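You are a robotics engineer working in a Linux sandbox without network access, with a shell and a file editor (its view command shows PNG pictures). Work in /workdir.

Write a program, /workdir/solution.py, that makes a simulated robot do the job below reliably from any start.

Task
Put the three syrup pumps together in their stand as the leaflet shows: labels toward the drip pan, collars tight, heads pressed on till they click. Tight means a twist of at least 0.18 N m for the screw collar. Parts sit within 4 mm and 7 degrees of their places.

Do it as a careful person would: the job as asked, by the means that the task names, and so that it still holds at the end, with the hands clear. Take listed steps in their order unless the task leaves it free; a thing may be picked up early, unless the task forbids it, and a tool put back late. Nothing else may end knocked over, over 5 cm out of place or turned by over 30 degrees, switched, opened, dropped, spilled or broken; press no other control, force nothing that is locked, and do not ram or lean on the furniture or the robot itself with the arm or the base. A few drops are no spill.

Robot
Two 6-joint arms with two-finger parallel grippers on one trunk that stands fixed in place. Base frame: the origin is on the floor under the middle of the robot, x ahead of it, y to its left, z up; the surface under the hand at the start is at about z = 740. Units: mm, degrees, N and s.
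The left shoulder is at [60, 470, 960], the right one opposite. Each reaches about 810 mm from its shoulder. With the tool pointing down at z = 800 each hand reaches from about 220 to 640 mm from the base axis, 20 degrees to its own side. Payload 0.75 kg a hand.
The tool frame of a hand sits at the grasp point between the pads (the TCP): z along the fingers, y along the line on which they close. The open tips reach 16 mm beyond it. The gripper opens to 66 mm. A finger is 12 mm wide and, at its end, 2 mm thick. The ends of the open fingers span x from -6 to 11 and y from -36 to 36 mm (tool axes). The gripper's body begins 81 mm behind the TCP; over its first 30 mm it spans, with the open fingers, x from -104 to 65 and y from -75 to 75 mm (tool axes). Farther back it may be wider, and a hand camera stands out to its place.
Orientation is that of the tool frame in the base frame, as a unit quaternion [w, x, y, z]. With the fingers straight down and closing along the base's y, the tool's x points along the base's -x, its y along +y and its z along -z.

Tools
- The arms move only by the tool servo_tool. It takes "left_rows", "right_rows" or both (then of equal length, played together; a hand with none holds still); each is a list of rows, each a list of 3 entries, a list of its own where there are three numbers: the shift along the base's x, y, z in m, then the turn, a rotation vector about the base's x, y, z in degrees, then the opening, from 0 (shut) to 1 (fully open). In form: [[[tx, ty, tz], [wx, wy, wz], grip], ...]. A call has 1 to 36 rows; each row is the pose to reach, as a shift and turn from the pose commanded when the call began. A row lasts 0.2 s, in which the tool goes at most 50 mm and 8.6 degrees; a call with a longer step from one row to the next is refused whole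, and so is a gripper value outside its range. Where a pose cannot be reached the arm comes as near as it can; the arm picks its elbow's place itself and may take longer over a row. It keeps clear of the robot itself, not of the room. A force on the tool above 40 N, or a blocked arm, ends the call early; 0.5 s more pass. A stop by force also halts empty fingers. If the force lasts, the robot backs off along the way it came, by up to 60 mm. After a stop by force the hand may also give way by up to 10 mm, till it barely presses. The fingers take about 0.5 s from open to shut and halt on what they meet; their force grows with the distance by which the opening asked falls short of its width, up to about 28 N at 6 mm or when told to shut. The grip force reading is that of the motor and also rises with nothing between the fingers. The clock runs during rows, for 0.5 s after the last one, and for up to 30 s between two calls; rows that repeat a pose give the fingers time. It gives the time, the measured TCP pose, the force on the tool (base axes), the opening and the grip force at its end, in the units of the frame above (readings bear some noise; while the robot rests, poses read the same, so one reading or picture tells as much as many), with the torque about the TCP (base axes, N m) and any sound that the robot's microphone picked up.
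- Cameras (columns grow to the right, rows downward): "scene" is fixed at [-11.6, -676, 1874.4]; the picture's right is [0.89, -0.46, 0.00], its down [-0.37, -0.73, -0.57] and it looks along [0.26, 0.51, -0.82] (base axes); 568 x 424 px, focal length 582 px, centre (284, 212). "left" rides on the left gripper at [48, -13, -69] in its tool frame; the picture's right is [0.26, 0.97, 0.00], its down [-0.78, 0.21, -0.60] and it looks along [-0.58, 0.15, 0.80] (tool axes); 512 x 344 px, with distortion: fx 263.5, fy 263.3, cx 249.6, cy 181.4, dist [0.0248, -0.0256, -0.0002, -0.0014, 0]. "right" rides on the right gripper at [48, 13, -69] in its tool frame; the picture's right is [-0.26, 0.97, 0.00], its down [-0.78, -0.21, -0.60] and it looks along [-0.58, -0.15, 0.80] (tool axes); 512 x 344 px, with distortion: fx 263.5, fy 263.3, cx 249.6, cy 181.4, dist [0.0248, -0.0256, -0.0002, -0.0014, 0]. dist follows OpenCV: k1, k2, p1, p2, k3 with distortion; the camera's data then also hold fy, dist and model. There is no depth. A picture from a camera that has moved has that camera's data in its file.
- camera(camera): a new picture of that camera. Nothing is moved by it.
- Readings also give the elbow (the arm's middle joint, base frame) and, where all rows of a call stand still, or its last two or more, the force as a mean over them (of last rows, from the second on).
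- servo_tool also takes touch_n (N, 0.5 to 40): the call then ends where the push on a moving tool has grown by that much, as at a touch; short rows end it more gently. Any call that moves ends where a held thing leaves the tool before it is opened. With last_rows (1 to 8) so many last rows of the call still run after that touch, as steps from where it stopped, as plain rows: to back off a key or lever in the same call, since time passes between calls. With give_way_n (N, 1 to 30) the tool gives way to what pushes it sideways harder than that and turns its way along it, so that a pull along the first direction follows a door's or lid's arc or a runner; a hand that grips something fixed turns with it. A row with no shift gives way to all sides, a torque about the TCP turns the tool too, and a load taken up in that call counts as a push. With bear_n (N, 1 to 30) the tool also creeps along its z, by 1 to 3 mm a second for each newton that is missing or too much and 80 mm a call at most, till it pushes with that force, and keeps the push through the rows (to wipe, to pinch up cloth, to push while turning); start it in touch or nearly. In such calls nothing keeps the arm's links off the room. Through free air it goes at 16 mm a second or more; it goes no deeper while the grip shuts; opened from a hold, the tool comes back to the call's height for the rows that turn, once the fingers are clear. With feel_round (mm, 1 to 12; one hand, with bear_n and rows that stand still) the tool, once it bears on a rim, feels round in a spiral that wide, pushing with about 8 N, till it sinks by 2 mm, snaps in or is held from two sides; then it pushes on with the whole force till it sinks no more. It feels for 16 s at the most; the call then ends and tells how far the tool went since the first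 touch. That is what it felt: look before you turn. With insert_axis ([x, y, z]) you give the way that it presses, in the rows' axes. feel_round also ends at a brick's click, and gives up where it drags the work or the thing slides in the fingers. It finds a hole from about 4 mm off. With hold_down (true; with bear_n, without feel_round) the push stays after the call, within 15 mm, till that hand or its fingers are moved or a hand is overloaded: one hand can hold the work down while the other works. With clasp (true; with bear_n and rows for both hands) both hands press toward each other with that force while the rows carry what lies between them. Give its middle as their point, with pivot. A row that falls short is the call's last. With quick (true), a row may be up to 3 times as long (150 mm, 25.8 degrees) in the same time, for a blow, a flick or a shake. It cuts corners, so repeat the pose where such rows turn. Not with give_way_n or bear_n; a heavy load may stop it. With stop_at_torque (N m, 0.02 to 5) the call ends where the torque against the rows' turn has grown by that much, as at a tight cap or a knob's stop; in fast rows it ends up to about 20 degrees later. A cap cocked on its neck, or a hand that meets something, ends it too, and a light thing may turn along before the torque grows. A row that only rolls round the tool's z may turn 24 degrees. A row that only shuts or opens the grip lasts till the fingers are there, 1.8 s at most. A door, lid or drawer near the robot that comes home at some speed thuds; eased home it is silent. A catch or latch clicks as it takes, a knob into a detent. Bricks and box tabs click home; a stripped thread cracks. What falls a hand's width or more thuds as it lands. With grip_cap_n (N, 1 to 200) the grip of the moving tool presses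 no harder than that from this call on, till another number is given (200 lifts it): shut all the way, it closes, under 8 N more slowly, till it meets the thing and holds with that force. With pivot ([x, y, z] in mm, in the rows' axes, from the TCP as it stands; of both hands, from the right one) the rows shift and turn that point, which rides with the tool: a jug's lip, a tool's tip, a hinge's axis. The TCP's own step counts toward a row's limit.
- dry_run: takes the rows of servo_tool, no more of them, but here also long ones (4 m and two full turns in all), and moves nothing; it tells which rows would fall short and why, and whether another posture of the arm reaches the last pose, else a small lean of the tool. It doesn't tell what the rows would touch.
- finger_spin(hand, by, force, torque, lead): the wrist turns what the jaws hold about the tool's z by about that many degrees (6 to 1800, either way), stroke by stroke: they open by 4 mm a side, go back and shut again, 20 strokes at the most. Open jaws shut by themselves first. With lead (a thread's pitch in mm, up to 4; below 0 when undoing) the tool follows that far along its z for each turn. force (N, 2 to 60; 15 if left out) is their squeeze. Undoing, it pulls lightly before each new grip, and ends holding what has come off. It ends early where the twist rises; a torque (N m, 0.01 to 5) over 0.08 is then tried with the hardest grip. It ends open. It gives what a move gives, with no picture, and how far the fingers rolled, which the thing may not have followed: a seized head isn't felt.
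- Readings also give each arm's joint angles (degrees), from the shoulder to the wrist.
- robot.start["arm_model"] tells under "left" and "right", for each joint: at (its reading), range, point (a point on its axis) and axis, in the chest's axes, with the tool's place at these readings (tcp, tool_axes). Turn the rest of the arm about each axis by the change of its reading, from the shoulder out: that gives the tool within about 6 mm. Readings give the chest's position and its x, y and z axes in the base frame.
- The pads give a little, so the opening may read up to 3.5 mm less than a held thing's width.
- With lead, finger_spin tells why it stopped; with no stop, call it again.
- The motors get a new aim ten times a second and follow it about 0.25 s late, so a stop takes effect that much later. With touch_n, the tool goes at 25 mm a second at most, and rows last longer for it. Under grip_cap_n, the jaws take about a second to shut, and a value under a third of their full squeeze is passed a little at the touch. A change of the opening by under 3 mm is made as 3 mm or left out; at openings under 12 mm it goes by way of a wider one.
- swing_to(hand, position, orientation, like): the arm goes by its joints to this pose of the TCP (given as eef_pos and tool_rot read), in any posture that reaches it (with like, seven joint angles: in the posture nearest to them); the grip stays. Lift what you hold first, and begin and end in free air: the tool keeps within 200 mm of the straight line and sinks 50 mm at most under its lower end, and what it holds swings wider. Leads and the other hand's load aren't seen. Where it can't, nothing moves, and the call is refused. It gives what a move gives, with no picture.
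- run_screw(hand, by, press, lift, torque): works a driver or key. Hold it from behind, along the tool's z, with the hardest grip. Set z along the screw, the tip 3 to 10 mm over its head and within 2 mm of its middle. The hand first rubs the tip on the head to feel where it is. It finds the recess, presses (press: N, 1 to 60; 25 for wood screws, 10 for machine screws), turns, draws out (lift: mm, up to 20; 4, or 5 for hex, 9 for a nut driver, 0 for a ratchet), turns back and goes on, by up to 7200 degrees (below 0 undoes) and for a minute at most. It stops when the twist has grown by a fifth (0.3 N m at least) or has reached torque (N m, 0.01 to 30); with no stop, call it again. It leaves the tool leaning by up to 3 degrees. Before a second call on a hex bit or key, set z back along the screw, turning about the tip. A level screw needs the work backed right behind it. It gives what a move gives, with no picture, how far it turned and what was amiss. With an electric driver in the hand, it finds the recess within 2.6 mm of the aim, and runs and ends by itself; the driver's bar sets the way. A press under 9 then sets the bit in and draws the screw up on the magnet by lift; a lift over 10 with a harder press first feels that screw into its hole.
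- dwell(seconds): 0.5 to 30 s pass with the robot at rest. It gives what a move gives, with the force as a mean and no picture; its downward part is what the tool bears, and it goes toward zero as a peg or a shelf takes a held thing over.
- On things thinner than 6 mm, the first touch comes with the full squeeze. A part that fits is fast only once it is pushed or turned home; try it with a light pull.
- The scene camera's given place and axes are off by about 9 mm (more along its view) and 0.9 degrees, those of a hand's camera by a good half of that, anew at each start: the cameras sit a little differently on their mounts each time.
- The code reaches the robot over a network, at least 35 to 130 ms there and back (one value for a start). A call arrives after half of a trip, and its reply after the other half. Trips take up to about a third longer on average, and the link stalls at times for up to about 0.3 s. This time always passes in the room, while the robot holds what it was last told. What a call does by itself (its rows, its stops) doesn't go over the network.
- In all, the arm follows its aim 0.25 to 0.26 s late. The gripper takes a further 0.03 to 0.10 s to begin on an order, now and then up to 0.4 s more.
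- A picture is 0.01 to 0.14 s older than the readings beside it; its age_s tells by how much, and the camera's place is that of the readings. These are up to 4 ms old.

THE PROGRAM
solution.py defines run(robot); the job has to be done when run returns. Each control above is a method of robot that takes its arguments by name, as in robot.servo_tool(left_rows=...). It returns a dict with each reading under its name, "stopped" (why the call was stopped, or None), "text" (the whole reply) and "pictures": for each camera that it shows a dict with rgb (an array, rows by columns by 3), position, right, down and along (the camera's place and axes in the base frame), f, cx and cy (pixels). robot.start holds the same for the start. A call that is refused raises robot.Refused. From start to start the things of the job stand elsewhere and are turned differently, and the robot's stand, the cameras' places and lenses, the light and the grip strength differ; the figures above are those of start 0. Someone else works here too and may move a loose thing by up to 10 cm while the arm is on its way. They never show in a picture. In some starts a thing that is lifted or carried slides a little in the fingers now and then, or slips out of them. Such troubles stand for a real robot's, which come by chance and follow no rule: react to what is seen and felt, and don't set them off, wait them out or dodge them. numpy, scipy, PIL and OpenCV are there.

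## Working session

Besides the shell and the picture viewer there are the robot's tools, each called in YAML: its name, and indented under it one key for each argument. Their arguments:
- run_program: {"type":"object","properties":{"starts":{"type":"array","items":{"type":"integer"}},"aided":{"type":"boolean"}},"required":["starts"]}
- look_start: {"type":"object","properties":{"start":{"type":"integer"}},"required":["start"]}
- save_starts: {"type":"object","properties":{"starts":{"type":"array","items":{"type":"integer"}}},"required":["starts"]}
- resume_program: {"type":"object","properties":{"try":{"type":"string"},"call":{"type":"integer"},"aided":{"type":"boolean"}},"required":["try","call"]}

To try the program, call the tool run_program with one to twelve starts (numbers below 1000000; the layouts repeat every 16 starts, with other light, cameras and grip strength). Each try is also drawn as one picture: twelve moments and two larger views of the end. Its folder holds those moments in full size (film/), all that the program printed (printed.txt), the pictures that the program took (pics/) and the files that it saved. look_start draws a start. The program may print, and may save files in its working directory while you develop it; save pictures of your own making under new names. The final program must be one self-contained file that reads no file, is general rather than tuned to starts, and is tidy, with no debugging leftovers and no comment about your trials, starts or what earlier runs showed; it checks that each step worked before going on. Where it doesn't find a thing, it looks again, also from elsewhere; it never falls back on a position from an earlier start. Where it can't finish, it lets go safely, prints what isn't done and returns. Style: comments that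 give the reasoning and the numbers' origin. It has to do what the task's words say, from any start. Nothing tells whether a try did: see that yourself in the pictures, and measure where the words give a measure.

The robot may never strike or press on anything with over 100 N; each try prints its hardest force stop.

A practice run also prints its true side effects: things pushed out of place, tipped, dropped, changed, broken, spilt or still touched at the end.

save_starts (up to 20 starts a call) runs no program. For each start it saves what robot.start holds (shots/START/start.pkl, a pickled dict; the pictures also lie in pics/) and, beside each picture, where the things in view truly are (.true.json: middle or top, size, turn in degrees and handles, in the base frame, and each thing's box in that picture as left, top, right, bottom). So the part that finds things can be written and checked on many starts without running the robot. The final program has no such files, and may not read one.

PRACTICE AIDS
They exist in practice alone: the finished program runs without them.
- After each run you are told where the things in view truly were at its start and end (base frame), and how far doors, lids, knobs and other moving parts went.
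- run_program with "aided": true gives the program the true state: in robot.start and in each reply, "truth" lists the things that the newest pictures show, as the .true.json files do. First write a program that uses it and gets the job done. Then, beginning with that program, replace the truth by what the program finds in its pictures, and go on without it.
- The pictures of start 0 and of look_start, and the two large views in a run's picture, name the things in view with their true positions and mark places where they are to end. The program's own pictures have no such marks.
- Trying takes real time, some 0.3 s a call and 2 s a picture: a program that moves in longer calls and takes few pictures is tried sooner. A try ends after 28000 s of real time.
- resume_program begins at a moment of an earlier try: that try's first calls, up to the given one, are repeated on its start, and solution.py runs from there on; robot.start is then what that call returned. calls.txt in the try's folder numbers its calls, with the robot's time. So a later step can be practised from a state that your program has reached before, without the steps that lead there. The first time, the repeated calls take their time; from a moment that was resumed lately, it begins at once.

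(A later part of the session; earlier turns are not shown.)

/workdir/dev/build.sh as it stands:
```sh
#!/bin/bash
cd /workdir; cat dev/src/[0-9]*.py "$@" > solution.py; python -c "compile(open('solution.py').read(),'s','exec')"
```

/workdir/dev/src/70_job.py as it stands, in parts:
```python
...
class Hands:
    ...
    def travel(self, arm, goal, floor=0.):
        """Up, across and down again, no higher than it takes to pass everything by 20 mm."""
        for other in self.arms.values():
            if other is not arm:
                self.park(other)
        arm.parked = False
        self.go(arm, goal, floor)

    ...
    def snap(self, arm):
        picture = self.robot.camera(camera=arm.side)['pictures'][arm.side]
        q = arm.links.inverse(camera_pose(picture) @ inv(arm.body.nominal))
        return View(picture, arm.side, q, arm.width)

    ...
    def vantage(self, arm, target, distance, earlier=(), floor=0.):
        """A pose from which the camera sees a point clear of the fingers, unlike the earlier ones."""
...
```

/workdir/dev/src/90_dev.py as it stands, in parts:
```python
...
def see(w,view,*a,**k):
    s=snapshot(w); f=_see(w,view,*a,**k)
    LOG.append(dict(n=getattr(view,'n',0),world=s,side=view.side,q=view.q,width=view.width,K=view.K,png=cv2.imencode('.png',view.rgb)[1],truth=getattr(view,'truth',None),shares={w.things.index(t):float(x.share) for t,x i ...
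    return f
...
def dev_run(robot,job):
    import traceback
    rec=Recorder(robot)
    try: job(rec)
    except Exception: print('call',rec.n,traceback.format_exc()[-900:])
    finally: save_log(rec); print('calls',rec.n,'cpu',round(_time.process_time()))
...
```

```bash
cd /workdir/dev; cat src/70_job.py src/90_dev.py xc.py x1.py lib.py
```

```text
# --------------------------------------------------------------------------------------
# Looking, picking and placing
# --------------------------------------------------------------------------------------
class Hands:
    def __init__(self, robot):
        self.robot = robot
        self.world = World(robot.start)
        self.arms = {side: Arm(robot, body) for side, body in self.world.bodies.items()}

    def obstacles(self, but=()):
        return [(t.shape, t.pose) for t in self.world.things if not t.holder and t not in but]

    def balls(self, arm):
        """The hand and what it holds."""
        balls = hand_balls(max(arm.width, arm.opening))
        if arm.held:
            load = thing_balls(arm.held.shape)
            balls = np.vstack([balls, np.c_[app(arm.held.pose, load[:, :3]), load[:, 3]]])
        return balls

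    def lifted(self, arm, pose, by):
        """Joint angles for a pose raised by so much, drawn in toward the shoulder if that is too far."""
        pose = raised(pose, by)
        wrist = app(pose, -UP * arm.links.lengths[2]) - arm.links.shoulder
        level = np.sqrt(max(590 ** 2 - wrist[2] ** 2, 1))
        return arm.body.solve(shifted(pose, np.r_[wrist[:2] * min(level / norm(wrist[:2]) - 1, 0), 0]))

    def travel(self, arm, goal, floor=0.):
        """Up, across and down again, no higher than it takes to pass everything by 20 mm."""
        for other in self.arms.values():
            if other is not arm:
                self.park(other)
        arm.parked = False
        self.go(arm, goal, floor)

    def go(self, arm, goal, floor=0.):
        start, balls, obstacles = arm.pose(), self.balls(arm), self.obstacles()
        ends = room(np.array([start, goal]), balls, obstacles)
        low = min(start[2, 3], goal[2, 3])
        for level in np.arange(low, 1150, 20):
            rises = np.maximum(max(level, floor) - np.array([start[2, 3], goal[2, 3]]), 0)
            across = np.linspace(self.lifted(arm, start, rises[0]), self.lifted(arm, goal, rises[1]), 25)
            gaps = room(np.array([arm.body.tool(q) for q in across]), balls, obstacles)
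            if gaps.min() >= (20 if norm(goal[:3, 3] - start[:3, 3]) > 40 else min(20, ends.min() - 1)):
                break
        way = [arm.body.q] + [self.lifted(arm, start, h) for h in np.linspace(0, rises[0], 6)[1:]] + list(across)
        way += [self.lifted(arm, goal, h) for h in np.linspace(rises[1], 0, 6)[1:]]
        way = np.array(way)
        poses = np.array([arm.links.forward(q)[0] for q in way])
        steps = np.array([gap(a, b) for a, b in zip(poses[1:], poses)])
        clock = np.r_[0, np.cumsum(np.maximum(norm(steps[:, :3]) / 22, norm(steps[:, 3:]) / 4.5) + 1e-6)]
        ticks = clock[-1] * (1 - np.cos(np.linspace(0, np.pi, int(clock[-1]) + 4)[1:])) / 2
        arm.follow(np.array([np.interp(ticks, clock, joint) for joint in way.T]).T)
        arm.learn(way[-1])

    def park(self, arm):
        """Out to its own side, high above everything."""
        if not getattr(arm, 'parked', False):
            out = np.sign(arm.links.shoulder[1])
            self.go(arm, upright(330, out * 470, 1030) @ spin(1, 180))
            arm.parked = True

    def snap(self, arm):
        picture = self.robot.camera(camera=arm.side)['pictures'][arm.side]
        q = arm.links.inverse(camera_pose(picture) @ inv(arm.body.nominal))
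        return View(picture, arm.side, q, arm.width)

    def look(self, arm):
        view = self.snap(arm)
        return self.world.see(view)

    def vantage(self, arm, target, distance, earlier=(), floor=0.):
        """A pose from which the camera sees a point clear of the fingers, unlike the earlier ones."""
        yaw, tilt, roll = lattice(np.arange(0, 360, 15), [-12, 0, 15, 30, 42], [-15, 0, 15]).T
        poses = spin(2, yaw) @ spin(1, 180 - tilt) @ spin(0, roll)
        eye = poses @ arm.body.mount
        sight = eye[:, :3, :3] @ unit(np.array([0, -.22, 1]))
        poses[:, :3, 3] = target - sight * distance - eye[:, :3, 3]
        cost = .5 * strain(arm.body, poses) + (tilt_of(poses) - 180) ** 2 / 50 ** 2
        cost += norm(arm.body.solve(poses) - arm.body.q) / 200
        cost[poses[:, 2, 3] < floor] = np.inf
        for before in earlier:
            cost += 3 * np.exp(-(norm(sight - before) / .45) ** 2)
        order = np.argsort(cost)[:np.isfinite(cost).sum()]
        clear = order[room(poses[order], self.balls(arm), self.obstacles()) > 22] if len(order) else order
        return (poses[clear[0]], sight[clear[0]]) if len(clear) else (None, None)

    def usable(self, arm, grips, pose, rise, but):
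        """The cost of each grip with the thing at a pose, coming down onto it from `rise` above."""
        tools = pose @ grips.poses
        cost = strain(arm.body, tools) + .5 * strain(arm.body, raised(tools, rise))
        cost += ((180 - tilt_of(tools)) / 35) ** 2
        obstacles = self.obstacles(but)
        for opening in np.unique(grips.openings):
            some = np.isfinite(cost) & (grips.openings == opening)
            if some.any():
                gaps = np.min([room(raised(tools[some], h), hand_balls(opening), obstacles, 15) for h in (0, 20)], 0)
                cost[some] += np.where(gaps > 1, np.exp(-gaps / 3) * 3, np.inf)
        return cost

    def plan(self, thing, goals, rise):
        """The cheapest arm, grip and goal to take a thing to one of some poses."""
        grips, best = GRIPS[thing.kind], (np.inf, None, None, None)
        for arm in self.arms.values():
            taking = self.usable(arm, grips, thing.pose, 45, [thing]) + grips.costs
            for i, goal in enumerate(goals if np.isfinite(taking).any() else []):
                cost = taking + 1.5 * self.usable(arm, grips, goal, rise, [thing])
                if cost.min() < best[0]:
                    best = cost.min(), arm, cost.argmin(), i
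        return best

    def take(self, arm, thing, grip):
        grips = GRIPS[thing.kind]
        hold = grips.poses[grip]
        arm.opening = OPEN
        self.travel(arm, raised(thing.pose @ hold, 45))
        self.world.loosen(thing, [1.5, 1.5, 0, 0, 0, 1.5])
        fits = self.look(arm)
        if thing not in fits or fits[thing].share < World.FOUND:
            raise Trouble('not there')
        arm.opening = grips.openings[grip]
        arm.glide(raised(thing.pose @ hold, 22))
        self.look(arm)
        arm.glide(raised(thing.pose @ hold, 6))
        arm.settle(thing.pose @ hold, 1.2)
        before = arm.pose()
        arm.set_fingers(0)
        print('  width', arm.width, grips.widths[grip], gap(arm.pose(), before).round(1))
        in_hand = inv(arm.pose()) @ thing.pose
        in_hand[1, 3] = inv(hold)[1, 3]
        self.world.put(thing, in_hand, [1, .4, 1, 1.5, 2, 2], arm.side)
        arm.held, thing.base = thing, None
        return in_hand

    def release(self, arm, base=None, opening=None):
        thing = arm.held
        pose = self.world.where(thing)
        arm.set_fingers(opening or arm.width + 14)
        self.world.put(thing, pose, [1.5, 1.5, 2, 2, 2, 2])
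        arm.held, thing.base = None, base

    def insert(self, arm, base, seat, gate, within=.9, past=6., lead=(0, 0, 0)):
        """Bring the held thing down to its seat on a base; `gate` mm above that it has to be in line."""
        thing, world = arm.held, self.world

        def tool(height, aside=(0, 0)):
            return base.pose @ seat @ frame((*aside, height)) @ inv(thing.pose)

        def height():
            return (inv(base.pose @ seat) @ world.where(thing))[2, 3]

        self.travel(arm, tool(gate + 22))
        world.loosen(thing, [1., .3, 1., .5, 2, 2])
        self.look(arm)
        point = app(thing.pose, lead)
        arm.glide(tool(gate + 9))
        for i, aside in enumerate([(0, 0), (0, 0), (1, 0), (-1, 0), (0, 1), (0, -1), (1.5, 1.5), (-1.5, -1.5), (1.5, -1.5), (-1.5, 1.5)]):
            if i % 2 == 0:
                arm.glide(tool(gate + 7))
                world.loosen(thing, [.5, .1, .5, .3, 1.5, 1.5])
                self.look(arm)
            ok = arm.settle(tool(gate + 3, aside), within, point)
            m0 = arm.miss(tool(gate + 3, aside), point)
            arm.glide(tool(gate - past, aside), 3., learn=False)
            print('  try', aside, ok, m0[:3].round(1), arm.miss(tool(gate - past, aside), point).round(1), 'h', height().round(1), arm.reply[arm.side + '_force'])
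            if height() < gate - past / 2:
                break
        else:
            raise Trouble('no way in')
        return tool, height
import pickle, time as _time
np.set_printoptions(precision=2, suppress=True, linewidth=170)
KIND={'pump stand':'stand','drip pan':'pan','drip grate':'grate','screw collar':'collar','pump head':'head','pump':'pump','pump drainer':'rack','maple work board':'board'}
class Recorder:
    """dev: counts calls, keeps replies"""
    def __init__(s,robot): s._r=robot; s.start=s.start0=robot.start; s.Refused=robot.Refused; s.n=0; s.truth=[robot.start.get('truth',[])]; s.calls=[]
    def __getattr__(s,name):
        f=getattr(s._r,name)
        def call(**k):
            r=f(**k); s.n+=1
            if name=='camera': s.truth.append(r.get('truth',[]))
            else:
                s.calls.append((s.n,name,{a:b for a,b in k.items() if 'rows' not in a},{a:b for a,b in r.items() if a not in('pictures','truth')}))
            return r
        return call
LOG=[]; SENT=[]; REC=[None]
def snapshot(w):
    return dict(P=w.P.astype(np.float32),bodies={h:dict(errors=b.errors.copy(),q=b.q.copy(),seen_at=b.seen_at.copy(),nominal=b.nominal.copy()) for h,b in w.bodies.items()},
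        things=[dict(kind=t.kind,name=t.name,pose=t.pose.copy(),holder=t.holder,base=w.things.index(t.base) if t.base else None) for t in w.things])
_see=World.see
def see(w,view,*a,**k):
    s=snapshot(w); f=_see(w,view,*a,**k)
    LOG.append(dict(n=getattr(view,'n',0),world=s,side=view.side,q=view.q,width=view.width,K=view.K,png=cv2.imencode('.png',view.rgb)[1],truth=getattr(view,'truth',None),shares={w.things.index(t):float(x.share) for t,x in f.items()}))
    return f
World.see=see
_snap=Hands.snap
def snap(s,arm):
    v=_snap(s,arm); v.n=s.robot.n; v.truth=s.robot.truth[-1]; return v
Hands.snap=snap
_send=Arm.send
def send(s,aims,**k):
    try: _send(s,aims,**k)
    finally: SENT.append((s.robot.n,s.side,aims[-1].copy(),s.body.q.copy(),s.width,s.reply[s.side+'_force'],s.reply[s.side+'_moment'],s.reply['stopped']))
Arm.send=send
def save_log(rec):
    st=dict(rec.start0)
    pickle.dump(dict(views=LOG,sent=SENT,calls=rec.calls,start=st),open('log.pkl','wb'))
def truth_items(lists):
    th={}
    for l in lists:
        for t in l: th[t['name'],tuple(t['centre'])]=t
    out=[]
    for t in th.values():
        k='bottle' if 'bottle' in t['name'] else KIND.get(t['name'])
        if k is None or t.get('tilt',0)>3: continue
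        T=upright(*t['centre'][:2],t['foot_top_z'][0],t['yaw'])
        if k=='head': T=T@frame((0,20,0))
        if k=='board': T=raised(T@spin(2,90),10)
        out.append((k,t['name'].split()[0] if k=='bottle' else k,T))
    return out
def stub_survey(H):
    w=H.world; views=[]
    for arm in H.arms.values():
        out=np.sign(arm.links.shoulder[1]); sights=[]
        for y in (60,60,60,200,330,330):
            pose,s=H.vantage(arm,np.array([450,out*y,760]),300,sights,floor=950); sights=(sights+[s])[-2:]
            H.travel(arm,pose,950); views.append(H.snap(arm))
    for k,name,T in truth_items(H.robot.truth):
        w.add(k,T,[.5,.5,.2,.05,.05,.5] if k not in('pump','collar') else [.5,.5,.2,.5,.5,.01]).name=name
    for v in views[::3]: w.see_fingers(v)
    for v in views: w.see(v)
    for b in w.bodies.values(): print(b.errors[:15])
def dev_run(robot,job):
    import traceback
    rec=Recorder(robot)
    try: job(rec)
    except Exception: print('call',rec.n,traceback.format_exc()[-900:])
    finally: save_log(rec); print('calls',rec.n,'cpu',round(_time.process_time()))
def checkpoint(H):
    w=H.world; s=snapshot(w); s['P']=w.P.copy()
    s['arms']={h:{k:(w.things.index(v) if isinstance(v,Thing) else v) for k,v in vars(a).items() if k not in('robot','body','links','reply')} for h,a in H.arms.items()}
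    s['start']=H.robot.start0; s['n']=H.robot.n
    pickle.dump(s,open('cp%d.pkl'%H.robot.n,'wb')); print('checkpoint',H.robot.n)
def resume(robot,path,cls=None):
    s=pickle.load(open(path,'rb')); now=robot.start; robot.start=robot.start0=s['start']; robot.n=s['n']; H=(cls or Hands)(robot); w=H.world
    for i,t in enumerate(s['things']):
        x=Thing(t['kind'],slice(42+6*i,48+6*i)); x.name=t['name']; x.pose=t['pose']; x.holder=t['holder']; w.things.append(x)
    for x,t in zip(w.things,s['things']): x.base=None if t['base'] is None else w.things[t['base']]
    w.P=s['P']
    for h,b in s['bodies'].items(): vars(w.bodies[h]).update(b)
    for h,a in s['arms'].items():
        vars(H.arms[h]).update(a); H.arms[h].held=None if a['held'] is None else w.things[a['held']]
    return H
def move_in(H,thing,base,seats,gate,within=.9,past=6.,rise=40,arm_only=None):
    cost,arm,grip,i=H.plan(thing,[base.pose@s for s in seats],gate+22)
    print('#',H.robot.n,thing.name,'plan',round(cost,2),arm and arm.side,grip,i,arm and (180-tilt_of(thing.pose@GRIPS[thing.kind].poses[grip])).round())
    if arm is None: return None
    p0=H.take(arm,thing,grip); arm.glide(raised(arm.pose(),rise),10); f=H.look(arm); print('  inhand',gap(thing.pose,p0),f[thing].share if thing in f else None)
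    return (arm,)+H.insert(arm,base,seats[i],gate,within,past)
def sound(arm):
    t=arm.reply['text']; return [l for l in t.split('\n') if any(k in l.lower() for k in('click','sound','thud','heard','crack'))]
def seat(H,arm,base,tool,height,hs):
    for h in hs:
        arm.glide(tool(h),3.,learn=False); print('  down',h,height().round(1),arm.miss(tool(h)).round(1),arm.reply[arm.side+'_force'],sound(arm))
def leave(H,arm,base,up=40):
    t=arm.held; H.release(arm,base); arm.glide(raised(arm.pose(),up),8); arm.opening=OPEN; arm.glide(raised(arm.pose(),10)); f=H.look(arm)
    print('  left',gap(inv(base.pose)@t.pose,np.eye(4)),f[t].share if t in f else None)
def tr(robot,name,base,r=400):
    c=[(norm(app(inv(base.pose),t['centre'])[:2]),t) for t in robot.truth[-1] if name in t['name']]
    if c:
        t=min(c,key=lambda a:a[0])[1]; return app(inv(base.pose),t['centre']).round(1).tolist(),round(wrap(t['yaw']-yaw_of(base.pose))),t['tilt'],t['foot_top_z']
def brief(r): return r['stopped'],[l for l in r['text'].split('\n') if not l.startswith(('left_','right_','chest','time_s'))]
def brief(r): return r['stopped'],[l for l in r['text'].split('\n') if not l.startswith(('left_','right_','left j','right j','chest','time_s'))]
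def move_in(H,thing,base,seats,gate,within=.9,past=6.,rise=40,arm_only=None):
    cost,arm,grip,i=H.plan(thing,[base.pose@s for s in seats],gate+22)
    print('#',H.robot.n,thing.name,'plan',round(cost,2),arm and arm.side,grip,i,arm and (180-tilt_of(thing.pose@GRIPS[thing.kind].poses[grip])).round())
    if arm is None: return None
    p0=H.take(arm,thing,grip); arm.glide(raised(arm.pose(),rise),10); f=H.look(arm); print('  inhand',gap(thing.pose,p0),f[thing].share if thing in f else None)
    return (arm,)+H.insert(arm,base,seats[i],gate,within,past)
def sound(arm):
    t=arm.reply['text']; return [l for l in t.split('\n') if any(k in l.lower() for k in('click','sound','thud','heard','crack'))]
def seat(H,arm,base,tool,height,hs):
    for h in hs:
        arm.glide(tool(h),3.,learn=False); print('  down',h,height().round(1),arm.miss(tool(h)).round(1),arm.reply[arm.side+'_force'],sound(arm))
def leave(H,arm,base,up=40):
    t=arm.held; H.release(arm,base); arm.glide(raised(arm.pose(),up),8); arm.opening=OPEN; arm.glide(raised(arm.pose(),10)); f=H.look(arm)
    print('  left',gap(inv(base.pose)@t.pose,np.eye(4)),f[t].share if t in f else None)
def job(robot):
    H=Hands(robot); w=H.world; stub_survey(H); stand=w.all('stand')[0]
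    B={t.name:t for t in w.all('bottle')}; B=[B[n] for n in('honey','mustard','molasses')]
    order=sorted(range(3),key=lambda i:app(stand.pose,(*POCKETS[i],0))[1])
    for i in order:
        r=move_in(H,B[i],stand,[frame((*POCKETS[i],FLOOR))],RIM-FLOOR)
        if r: arm,tool,height=r; seat(H,arm,stand,tool,height,(8,0,-4)); leave(H,arm,stand)
    pan=w.all('pan')[0]; grate=w.all('grate')[0]
    checkpoint(H)
    r=move_in(H,pan,stand,[upright(*PAN_PLACE,FLOOR,a) for a in(0,180)],3,1.2)
    if r:
        arm,tool,height=r; seat(H,arm,stand,tool,height,(-4,)); leave(H,arm,stand)
        r=move_in(H,grate,pan,[upright(0,0,1,a) for a in(0,180)],19,1.2)
        if r: arm,tool,height=r; seat(H,arm,pan,tool,height,(5,0,-3)); leave(H,arm,pan)
    checkpoint(H)
    for i,p in zip(order[::-1],w.all('pump')):
        r=move_in(H,p,B[i],[upright(0,0,NECK-FLANGE,a) for a in range(0,360,30)],FLANGE,1.5,12,rise=88)
        if r: arm,tool,height=r; seat(H,arm,B[i],tool,height,(30,22,14,6,0,-3)); leave(H,arm,B[i]); checkpoint(H)
def run(robot): dev_run(robot,job)
import pickle,glob,sys,time,json
for f in sorted(glob.glob('/workdir/dev/src/[0-8]*.py')): exec(compile(open(f).read(),f,'exec'))
np.set_printoptions(precision=2, suppress=True, linewidth=170)
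KIND={'pump stand':'stand','drip pan':'pan','drip grate':'grate','screw collar':'collar','pump head':'head','pump':'pump','pump drainer':'rack','maple work board':'board'}
def truth_items(L,st):
    th={}
    for l in [st]+L:
        for t in l.get('truth',[]): th[t['name'],tuple(t['centre'])]=t
    out=[]
    for t in th.values():
        k='bottle' if 'bottle' in t['name'] else KIND.get(t['name'])
        if k is None or t.get('tilt',0)>3: continue
        T=upright(*t['centre'][:2],t['foot_top_z'][0],t['yaw'])
        if k=='head': T=T@frame((0,20,0))
        if k=='board': T=raised(T@spin(2,90),10)
        out.append((k,T))
    return out
def draw(world,view,fits,sc=2,gamma=.75,mask=True):
    im=cv2.resize((255*(view.rgb[:,:,::-1]/255.)**gamma).astype(np.uint8),None,fx=sc,fy=sc,interpolation=cv2.INTER_CUBIC)
    if mask:
        cs,_=cv2.findContours(cv2.resize(view.free,None,fx=sc,fy=sc,interpolation=cv2.INTER_NEAREST),cv2.RETR_LIST,cv2.CHAIN_APPROX_NONE); cv2.drawContours(im,cs,-1,(255,128,0),1)
    for f in fits:
        if f.count:
            for u,h in zip(f.u,f.hit): cv2.circle(im,tuple(int(round(x)) for x in (u+.5)*sc-.5),1,(0,200,0) if h>.4 else (0,0,255),-1 if sc>1.5 else 1)
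    return np.ascontiguousarray(im[::-1,::-1])
def sheet(ims,cols=2,name='/workdir/dev/v.png'):
    ims=list(ims); cols=min(cols,len(ims))
    while len(ims)%cols: ims.append(np.zeros_like(ims[0]))
    cv2.imwrite(name,np.vstack([np.hstack(ims[i:i+cols]) for i in range(0,len(ims),cols)]))
def load_run(name): return pickle.load(open('/workdir/runs/%s/log.pkl'%name,'rb'))
def restore(log,v):
    w=World(log['start']); s=v['world']; w.things=[]
    for i,t in enumerate(s['things']):
        x=Thing(t['kind'],slice(42+6*i,48+6*i)); x.name=t['name']; x.pose=t['pose'].copy(); x.holder=t['holder']; w.things.append(x)
    for x,t in zip(w.things,s['things']): x.base=None if t['base'] is None else w.things[t['base']]
    w.P=s['P'].astype(float); w.P=(w.P+w.P.T)/2+1e-7*np.eye(len(w.P))
    for h,b in s['bodies'].items():
        for k,x in b.items(): setattr(w.bodies[h],k,x.copy())
    K=v['K']; view=View(dict(rgb=cv2.imdecode(v['png'],1),f=K[0,0],fy=K[1,1],cx=K[0,2],cy=K[1,2]),v['side'],v['q'],v['width'])
    return w,view
```

```bash
cd /workdir; ls runs; ls start0/pics; cat dev/u2.py dev/u3.py; cat dev/x3.py | head -70; python -c "
import json
for t in json.load(open('shots/0/pics/000_scene.true.json')): print(t)" 2>&1 | head -30; ls shots/0 shots/0/pics
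```

```text
002_start1
003_start0
004_start0
005_start0
006_start1
006_start6
006_start8
007_start6
008_start12
008_start6
009_start0
009_start1
009_start6
010_start7
011_start6
012_start6
013_start6
014_start6
015_start6
016_start7
017_start7
018_start7
019_start7
020_start7
021_start7
022_start7
023_start7
000_left.json
000_left.png
000_right.json
000_right.png
000_scene.json
000_scene.png
exec(open('/workdir/dev/lib.py').read())
log=load_run(sys.argv[1]); V=log['views']
if len(sys.argv)==2: print([(i,v['n']) for i,v in enumerate(V)]); sys.exit()
ims=[]
for i in map(int,sys.argv[2].split(',')):
    w,view=restore(log,V[i]); f=w.see(view)
    print(i,V[i]['n'],[(t.name,round(float(x.share),2),x.count) for t,x in f.items()])
    ims.append(draw(w,view,f.values(),float(sys.argv[3]) if len(sys.argv)>3 else 1.5))
sheet(ims)
exec(open('/workdir/dev/lib.py').read())
log=load_run(sys.argv[1]); V=log['views']
for i in range(12,len(V)):
    w,view=restore(log,V[i]); f=w.see(view); T={t['name'].split()[0]+t['name'].split()[-1]:t for t in V[i]['truth']}
    s=''
    for t in w.things:
        for k,x in T.items():
            if (t.kind=='bottle' and k.startswith(t.name) and t.name!='molasses') or (t.kind=='stand' and 'stand' in k):
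                P=w.where(t); c=app(P,t.shape.middle); s+=' | %s%s %s yaw %.1f tilt %.1f/%s'%(t.name,'*' if t.holder else '',(c-x['centre']).round(1),wrap(yaw_of(P)-x['yaw']),tilt_of(P),x.get('tilt'))
    print(i,s)
print(V[22]['truth'][:2])
def job(robot):
    H=Hands(robot); w=H.world; stub_survey(H); stand=w.all('stand')[0]
    def views(side,at,dists):
        arm=H.arms[side]; S=[]
        for d in dists:
            pose,s=H.vantage(arm,at,d,S)
            if pose is None: continue
            S.append(s); H.travel(arm,pose); H.look(arm)
    views('right',app(stand.pose,(-60,-15,15)),(150,160,170,180,150,170))
    views('right',app(stand.pose,(0,-15,15)),(200,220,200))
    for t in w.all('head')[:2]+w.all('collar')[:2]: views('right',app(t.pose,(0,-8,10)),(125,130,140,130))
    views('right',app(w.all('pump')[1].pose,(0,0,80)),(140,150,160,170))
    views('left',app(stand.pose,(60,-15,15)),(150,160,170,180,150,170))
    views('left',app(stand.pose,(0,-15,15)),(200,220,200))
    for t in w.all('pan')+w.all('grate'): views('left',app(t.pose,(0,0,10)),(170,180,190,200,170,150))
    for t in w.all('bottle'): views('left',app(t.pose,(0,0,55)),(160,170,180,190))
def run(robot): dev_run(robot,job)
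time_s
things
shots/0:
pics
start.pkl

shots/0/pics:
000_left.json
000_left.png
000_left.true.json
000_right.json
000_right.png
000_right.true.json
000_scene.json
000_scene.png
000_scene.true.json
```

View /workdir/start0/pics/000_scene.png

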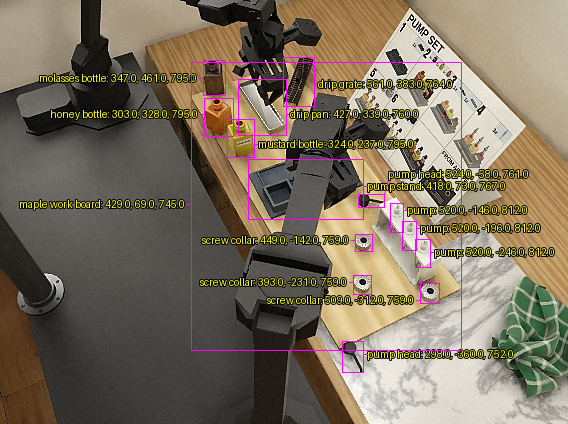

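```bash
cd /workdir/dev; cat > x4.py <<'EOF'
def job(robot):
    H=Hands(robot); w=H.world; out=[]
    for arm in H.arms.values():
        side=np.sign(arm.links.shoulder[1]); sights=[]
        ys=(40,40,200,360,520) if side>0 else (60,60,-90,-230,-370)
        for i,y in enumerate(ys):
            for x in (370,540)[::(-1)**i]:
                pose,s=H.vantage(arm,np.array([x,y,770]),290,sights,floor=940)
                if pose is None: print('none',x,y); continue
                sights=(sights+[s])[-3:]
                H.travel(arm,pose,940); v=H.snap(arm); w.see(v)
def run(robot): dev_run(robot,job)
EOF
./build.sh dev/x4.py; ls /workdir/runs/015_start6; cat x2.py | head -40; cat /workdir/runs/01[1-5]_start6/printed.txt | head -60
```

```text
calls.txt
film
film.png
pics
printed.txt
solution.py
def job(robot):
    H=resume(robot,'/workdir/runs/021_start7/cp301.pkl'); w=H.world; stand=w.all('stand')[0]
    B={t.name:t for t in w.all('bottle')}; b=B['honey']; arm=H.arms['right']
    def tool(q5,z):
        T=b.pose@frame((0,0,z+11))@spin(1,180)@frame((-.5,0,-8)); q=arm.body.solve(T); return T@spin(2,q5-q[5])
    arm.follow(np.linspace(arm.body.q,arm.body.solve(tool(-160,81)),8)); arm.settle(tool(-160,78),.8)
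    arm.way[:]=0; arm.follow([arm.body.q]); arm.set_fingers(0,grip_cap_n=200)
    def roll(by,step,**k):
        n=int(np.ceil(abs(by)/step)); aims=[arm.aim+[0,0,0,0,0,by*(i+1)/n] for i in range(n)]
        a0=arm.aim.copy()
        try: arm.send(aims,**k)
        except Trouble as e: print(e); arm.aim=np.r_[a0[:5],arm.body.q[5]]
        return (round(arm.body.q[5],1),round(arm.aim[5]-arm.body.q[5],1),arm.reply['right_moment'][2])
    def show(o): H.snap(arm); print([tuple(map(float,x)) for x in o],tr(robot,'collar',b),tr(robot,'honey',stand),arm.reply['right_finger_force'],arm.width)
    show([roll(20,3,stop_at_torque=.12)]); show([roll(100,3,stop_at_torque=.12)]); show([roll(1.5,1.5) for i in range(4)])
    arm.set_fingers(50); arm.glide(raised(arm.pose(),50),8); w.put(w.all('collar')[0],b.pose@frame((0,0,77)),[1]*6); H.look(arm); checkpoint(H)
    GRIPS['head']=Grips([(0, 0, 13, [a + b for a in (90, 270) for b in range(-35, 36, 14)], 24.6, 16, 0)],(0,10))
    h=w.all('head')[0]
    arm,tool,height=move_in(H,h,b,[upright(0,0,112,0)],10,.7,5,rise=40); checkpoint(H)
    for d in (2,0,-3,-6,-9,-12,-15,-18,-21,-24,-27):
        seat(H,arm,b,tool,height,(d,)); H.snap(arm); print('     ',brief(arm.reply),tr(robot,'head',b))
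        if 'click' in arm.reply['text']: break
    arm.glide(arm.pose(),learn=False); leave(H,arm,b); print(tr(robot,'head',b),tr(robot,'pump',b))
def run(robot): dev_run(robot,job)
tiny
[[ 0.24  0.41  0.56  0.7   0.76  0.89  0.98  1.16  1.21  1.44  1.49  1.54  1.6   1.77]
 [ 0.1   0.16  0.22  0.48  0.47  0.56  0.59  0.68  0.54  0.42  0.48  0.47  0.46  0.53]
 [ 0.17  0.1   0.08  0.26  0.32  0.24  0.27  0.42  0.3   0.36  0.43  0.44  0.45  0.55]
 [ 0.03  0.03  0.06  0.09  0.09  0.12  0.13  0.14  0.12  0.14  0.15  0.15  0.15  0.16]
 [-0.02 -0.03 -0.07 -0.1  -0.11 -0.1  -0.12 -0.14 -0.13 -0.16 -0.17 -0.18 -0.18 -0.2 ]
 [ 0.06  0.06  0.05  0.06  0.06  0.05  0.05  0.04  0.03  0.02  0.02  0.02  0.01  0.01]
 [-0.01 -0.02 -0.02 -0.01 -0.01 -0.02 -0.03 -0.03 -0.04 -0.07 -0.07 -0.07 -0.07 -0.08]
 [ 0.02  0.05  0.04  0.06  0.06  0.08  0.09  0.1   0.11  0.11  0.11  0.11  0.11  0.13]
 [-0.07 -0.1  -0.09 -0.16 -0.17 -0.19 -0.2  -0.26 -0.25 -0.26 -0.27 -0.28 -0.28 -0.33]]
z-.3
[[ 0.02  0.97  0.96  0.95  1.51  1.37  1.38  1.5   1.49  1.48  1.93  1.68  1.62  1.62]
 [ 0.1   0.56  0.56  0.55  0.95  0.9   0.84  0.95  0.94  0.87  1.22  1.2   1.2   1.13]
 [-0.04 -0.01 -0.07 -0.13 -0.18 -0.46 -0.53 -0.67 -0.73 -0.85 -0.96 -1.18 -1.25 -1.37]
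 [ 0.01  0.18  0.18  0.17  0.28  0.26  0.25  0.28  0.28  0.27  0.37  0.36  0.36  0.35]
 [-0.01 -0.25 -0.25 -0.24 -0.42 -0.39 -0.39 -0.43 -0.42 -0.41 -0.54 -0.52 -0.51 -0.5 ]
 [ 0.   -0.04 -0.04 -0.04  0.    0.    0.    0.    0.   -0.   -0.    0.    0.01  0.  ]
 [ 0.01 -0.01 -0.01 -0.01 -0.   -0.   -0.01 -0.   -0.   -0.01 -0.01  0.    0.01  0.  ]
 [ 0.01  0.01  0.01  0.02  0.02  0.03  0.03  0.04  0.04  0.05  0.05  0.04  0.04  0.05]
 [-0.01 -0.01 -0.01 -0.01  0.    0.04  0.05  0.07  0.07  0.08  0.1   0.16  0.17  0.18]]
z-2
[[  0.83   1.06   0.77   0.75   1.04   0.67   0.69   1.07   0.8    0.96   0.73   0.89   0.98   1.28]
 [  0.27   0.64   0.5    0.38   0.54   0.27   0.17   0.4    0.32   0.41   0.16   0.31   0.4    0.7 ]
 [ -1.05  -3.76  -5.8   -6.87  -8.95 -11.38 -13.36 -14.6  -16.94 -18.31 -20.51 -23.18 -25.34 -27.24]
 [  0.13   0.06   0.1    0.12   0.1    0.12   0.06   0.1    0.05   0.09   0.15   0.07   0.06   0.11]
 [ -0.18  -0.1   -0.12  -0.16  -0.14  -0.15  -0.11  -0.14  -0.11  -0.09  -0.21  -0.11  -0.11  -0.14]
 [ -0.02  -0.    -0.01  -0.02  -0.02   0.04   0.05   0.04   0.06   0.03   0.04   0.05   0.05   0.04]
 [ -0.03  -0.01  -0.01  -0.02  -0.02  -0.03  -0.03  -0.04  -0.02  -0.04  -0.04  -0.03  -0.03  -0.02]
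 [  0.07   0.4    0.44   0.46   0.67   0.73   0.91   1.04   1.19   1.31   1.32   1.64   1.82   2.  ]
 [  0.08   0.08   0.42   0.6    0.65   1.04   1.14   1.17   1.39   1.45   1.89   1.89   2.01   2.08]]
time_s: 33.8
left_eef_pos: [275.5, 88.6, 1062.3]
left_tool_rot: [-0.004, 0.002, 1.0, 0.009]
left_force: [1.9, -1.7, -0.1]
left_moment: [0.01, 0.02, 0.0]
left_gripper_width: 65.9
left_finger_force: 0.0
left_joint angles: [60.6, 16.8, 0.0, 67.2, 0.0, 97.2, 60.3]
left_elbow: [131.0, 345.0, 1229.9]
right_eef_pos: [448.2, -182.2, 875.4]
right_tool_rot: [-0.004, -0.003, 1.0, -0.001]
right_force: [0.8, 1.4, 3.0]
right_moment: [-0.04, 0.07, -0.02]
right_gripper_width: 65.9
right_finger_force: 0.1
right_joint angles: [36.5, 31.2, 0.0, 80.5, 0.2, 68.8, 36.0]
right_elbow: [225.9, -346.8, 1185.9]
right joints allow a turn about the tool's z of: [140.0, -210.0]
chest position: [0.1, 0.2, 960.1]
chest axes: [[1.0, 0.0, 0.0], [0.0, 1.0, 0.0], [0.0, 0.0, 1.0]]
outback
[[-0.63 -0.75 -1.49 -1.68 -1.82 -1.98 -2.09 -2.4  -2.37 -2.08 -2.09 -2.14 -2.07 -2.42]
 [-0.43 -0.49 -1.17 -1.27 -1.38 -1.53 -1.57 -1.63 -1.6  -1.43 -1.44 -1.5  -1.49 -1.66]
 [-1.18 -1.38 -2.78 -2.77 -2.97 -3.12 -3.21 -3.13 -3.32 -3.38 -3.44 -3.52 -3.75 -4.04]
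 [-0.07 -0.09 -0.17 -0.21 -0.22 -0.26 -0.27 -0.3  -0.31 -0.27 -0.27 -0.28 -0.29 -0.33]
 [ 0.09  0.12  0.2   0.26  0.27  0.31  0.33  0.41  0.43  0.34  0.34  0.36  0.37  0.45]
 [ 0.    0.01  0.    0.    0.    0.01  0.01  0.01  0.01  0.01  0.01  0.01  0.01  0.  ]
 [ 0.01  0.01 -0.    0.    0.    0.    0.    0.01  0.01  0.01  0.01  0.01  0.01  0.01]
 [ 0.02  0.03  0.03  0.03  0.02  0.03  0.03  0.03  0.06  0.07  0.07  0.07  0.11  0.12]
 [ 0.2   0.23  0.53  0.52  0.57  0.59  0.61  0.6   0.58  0.58  0.59  0.6   0.58  0.62]]
```

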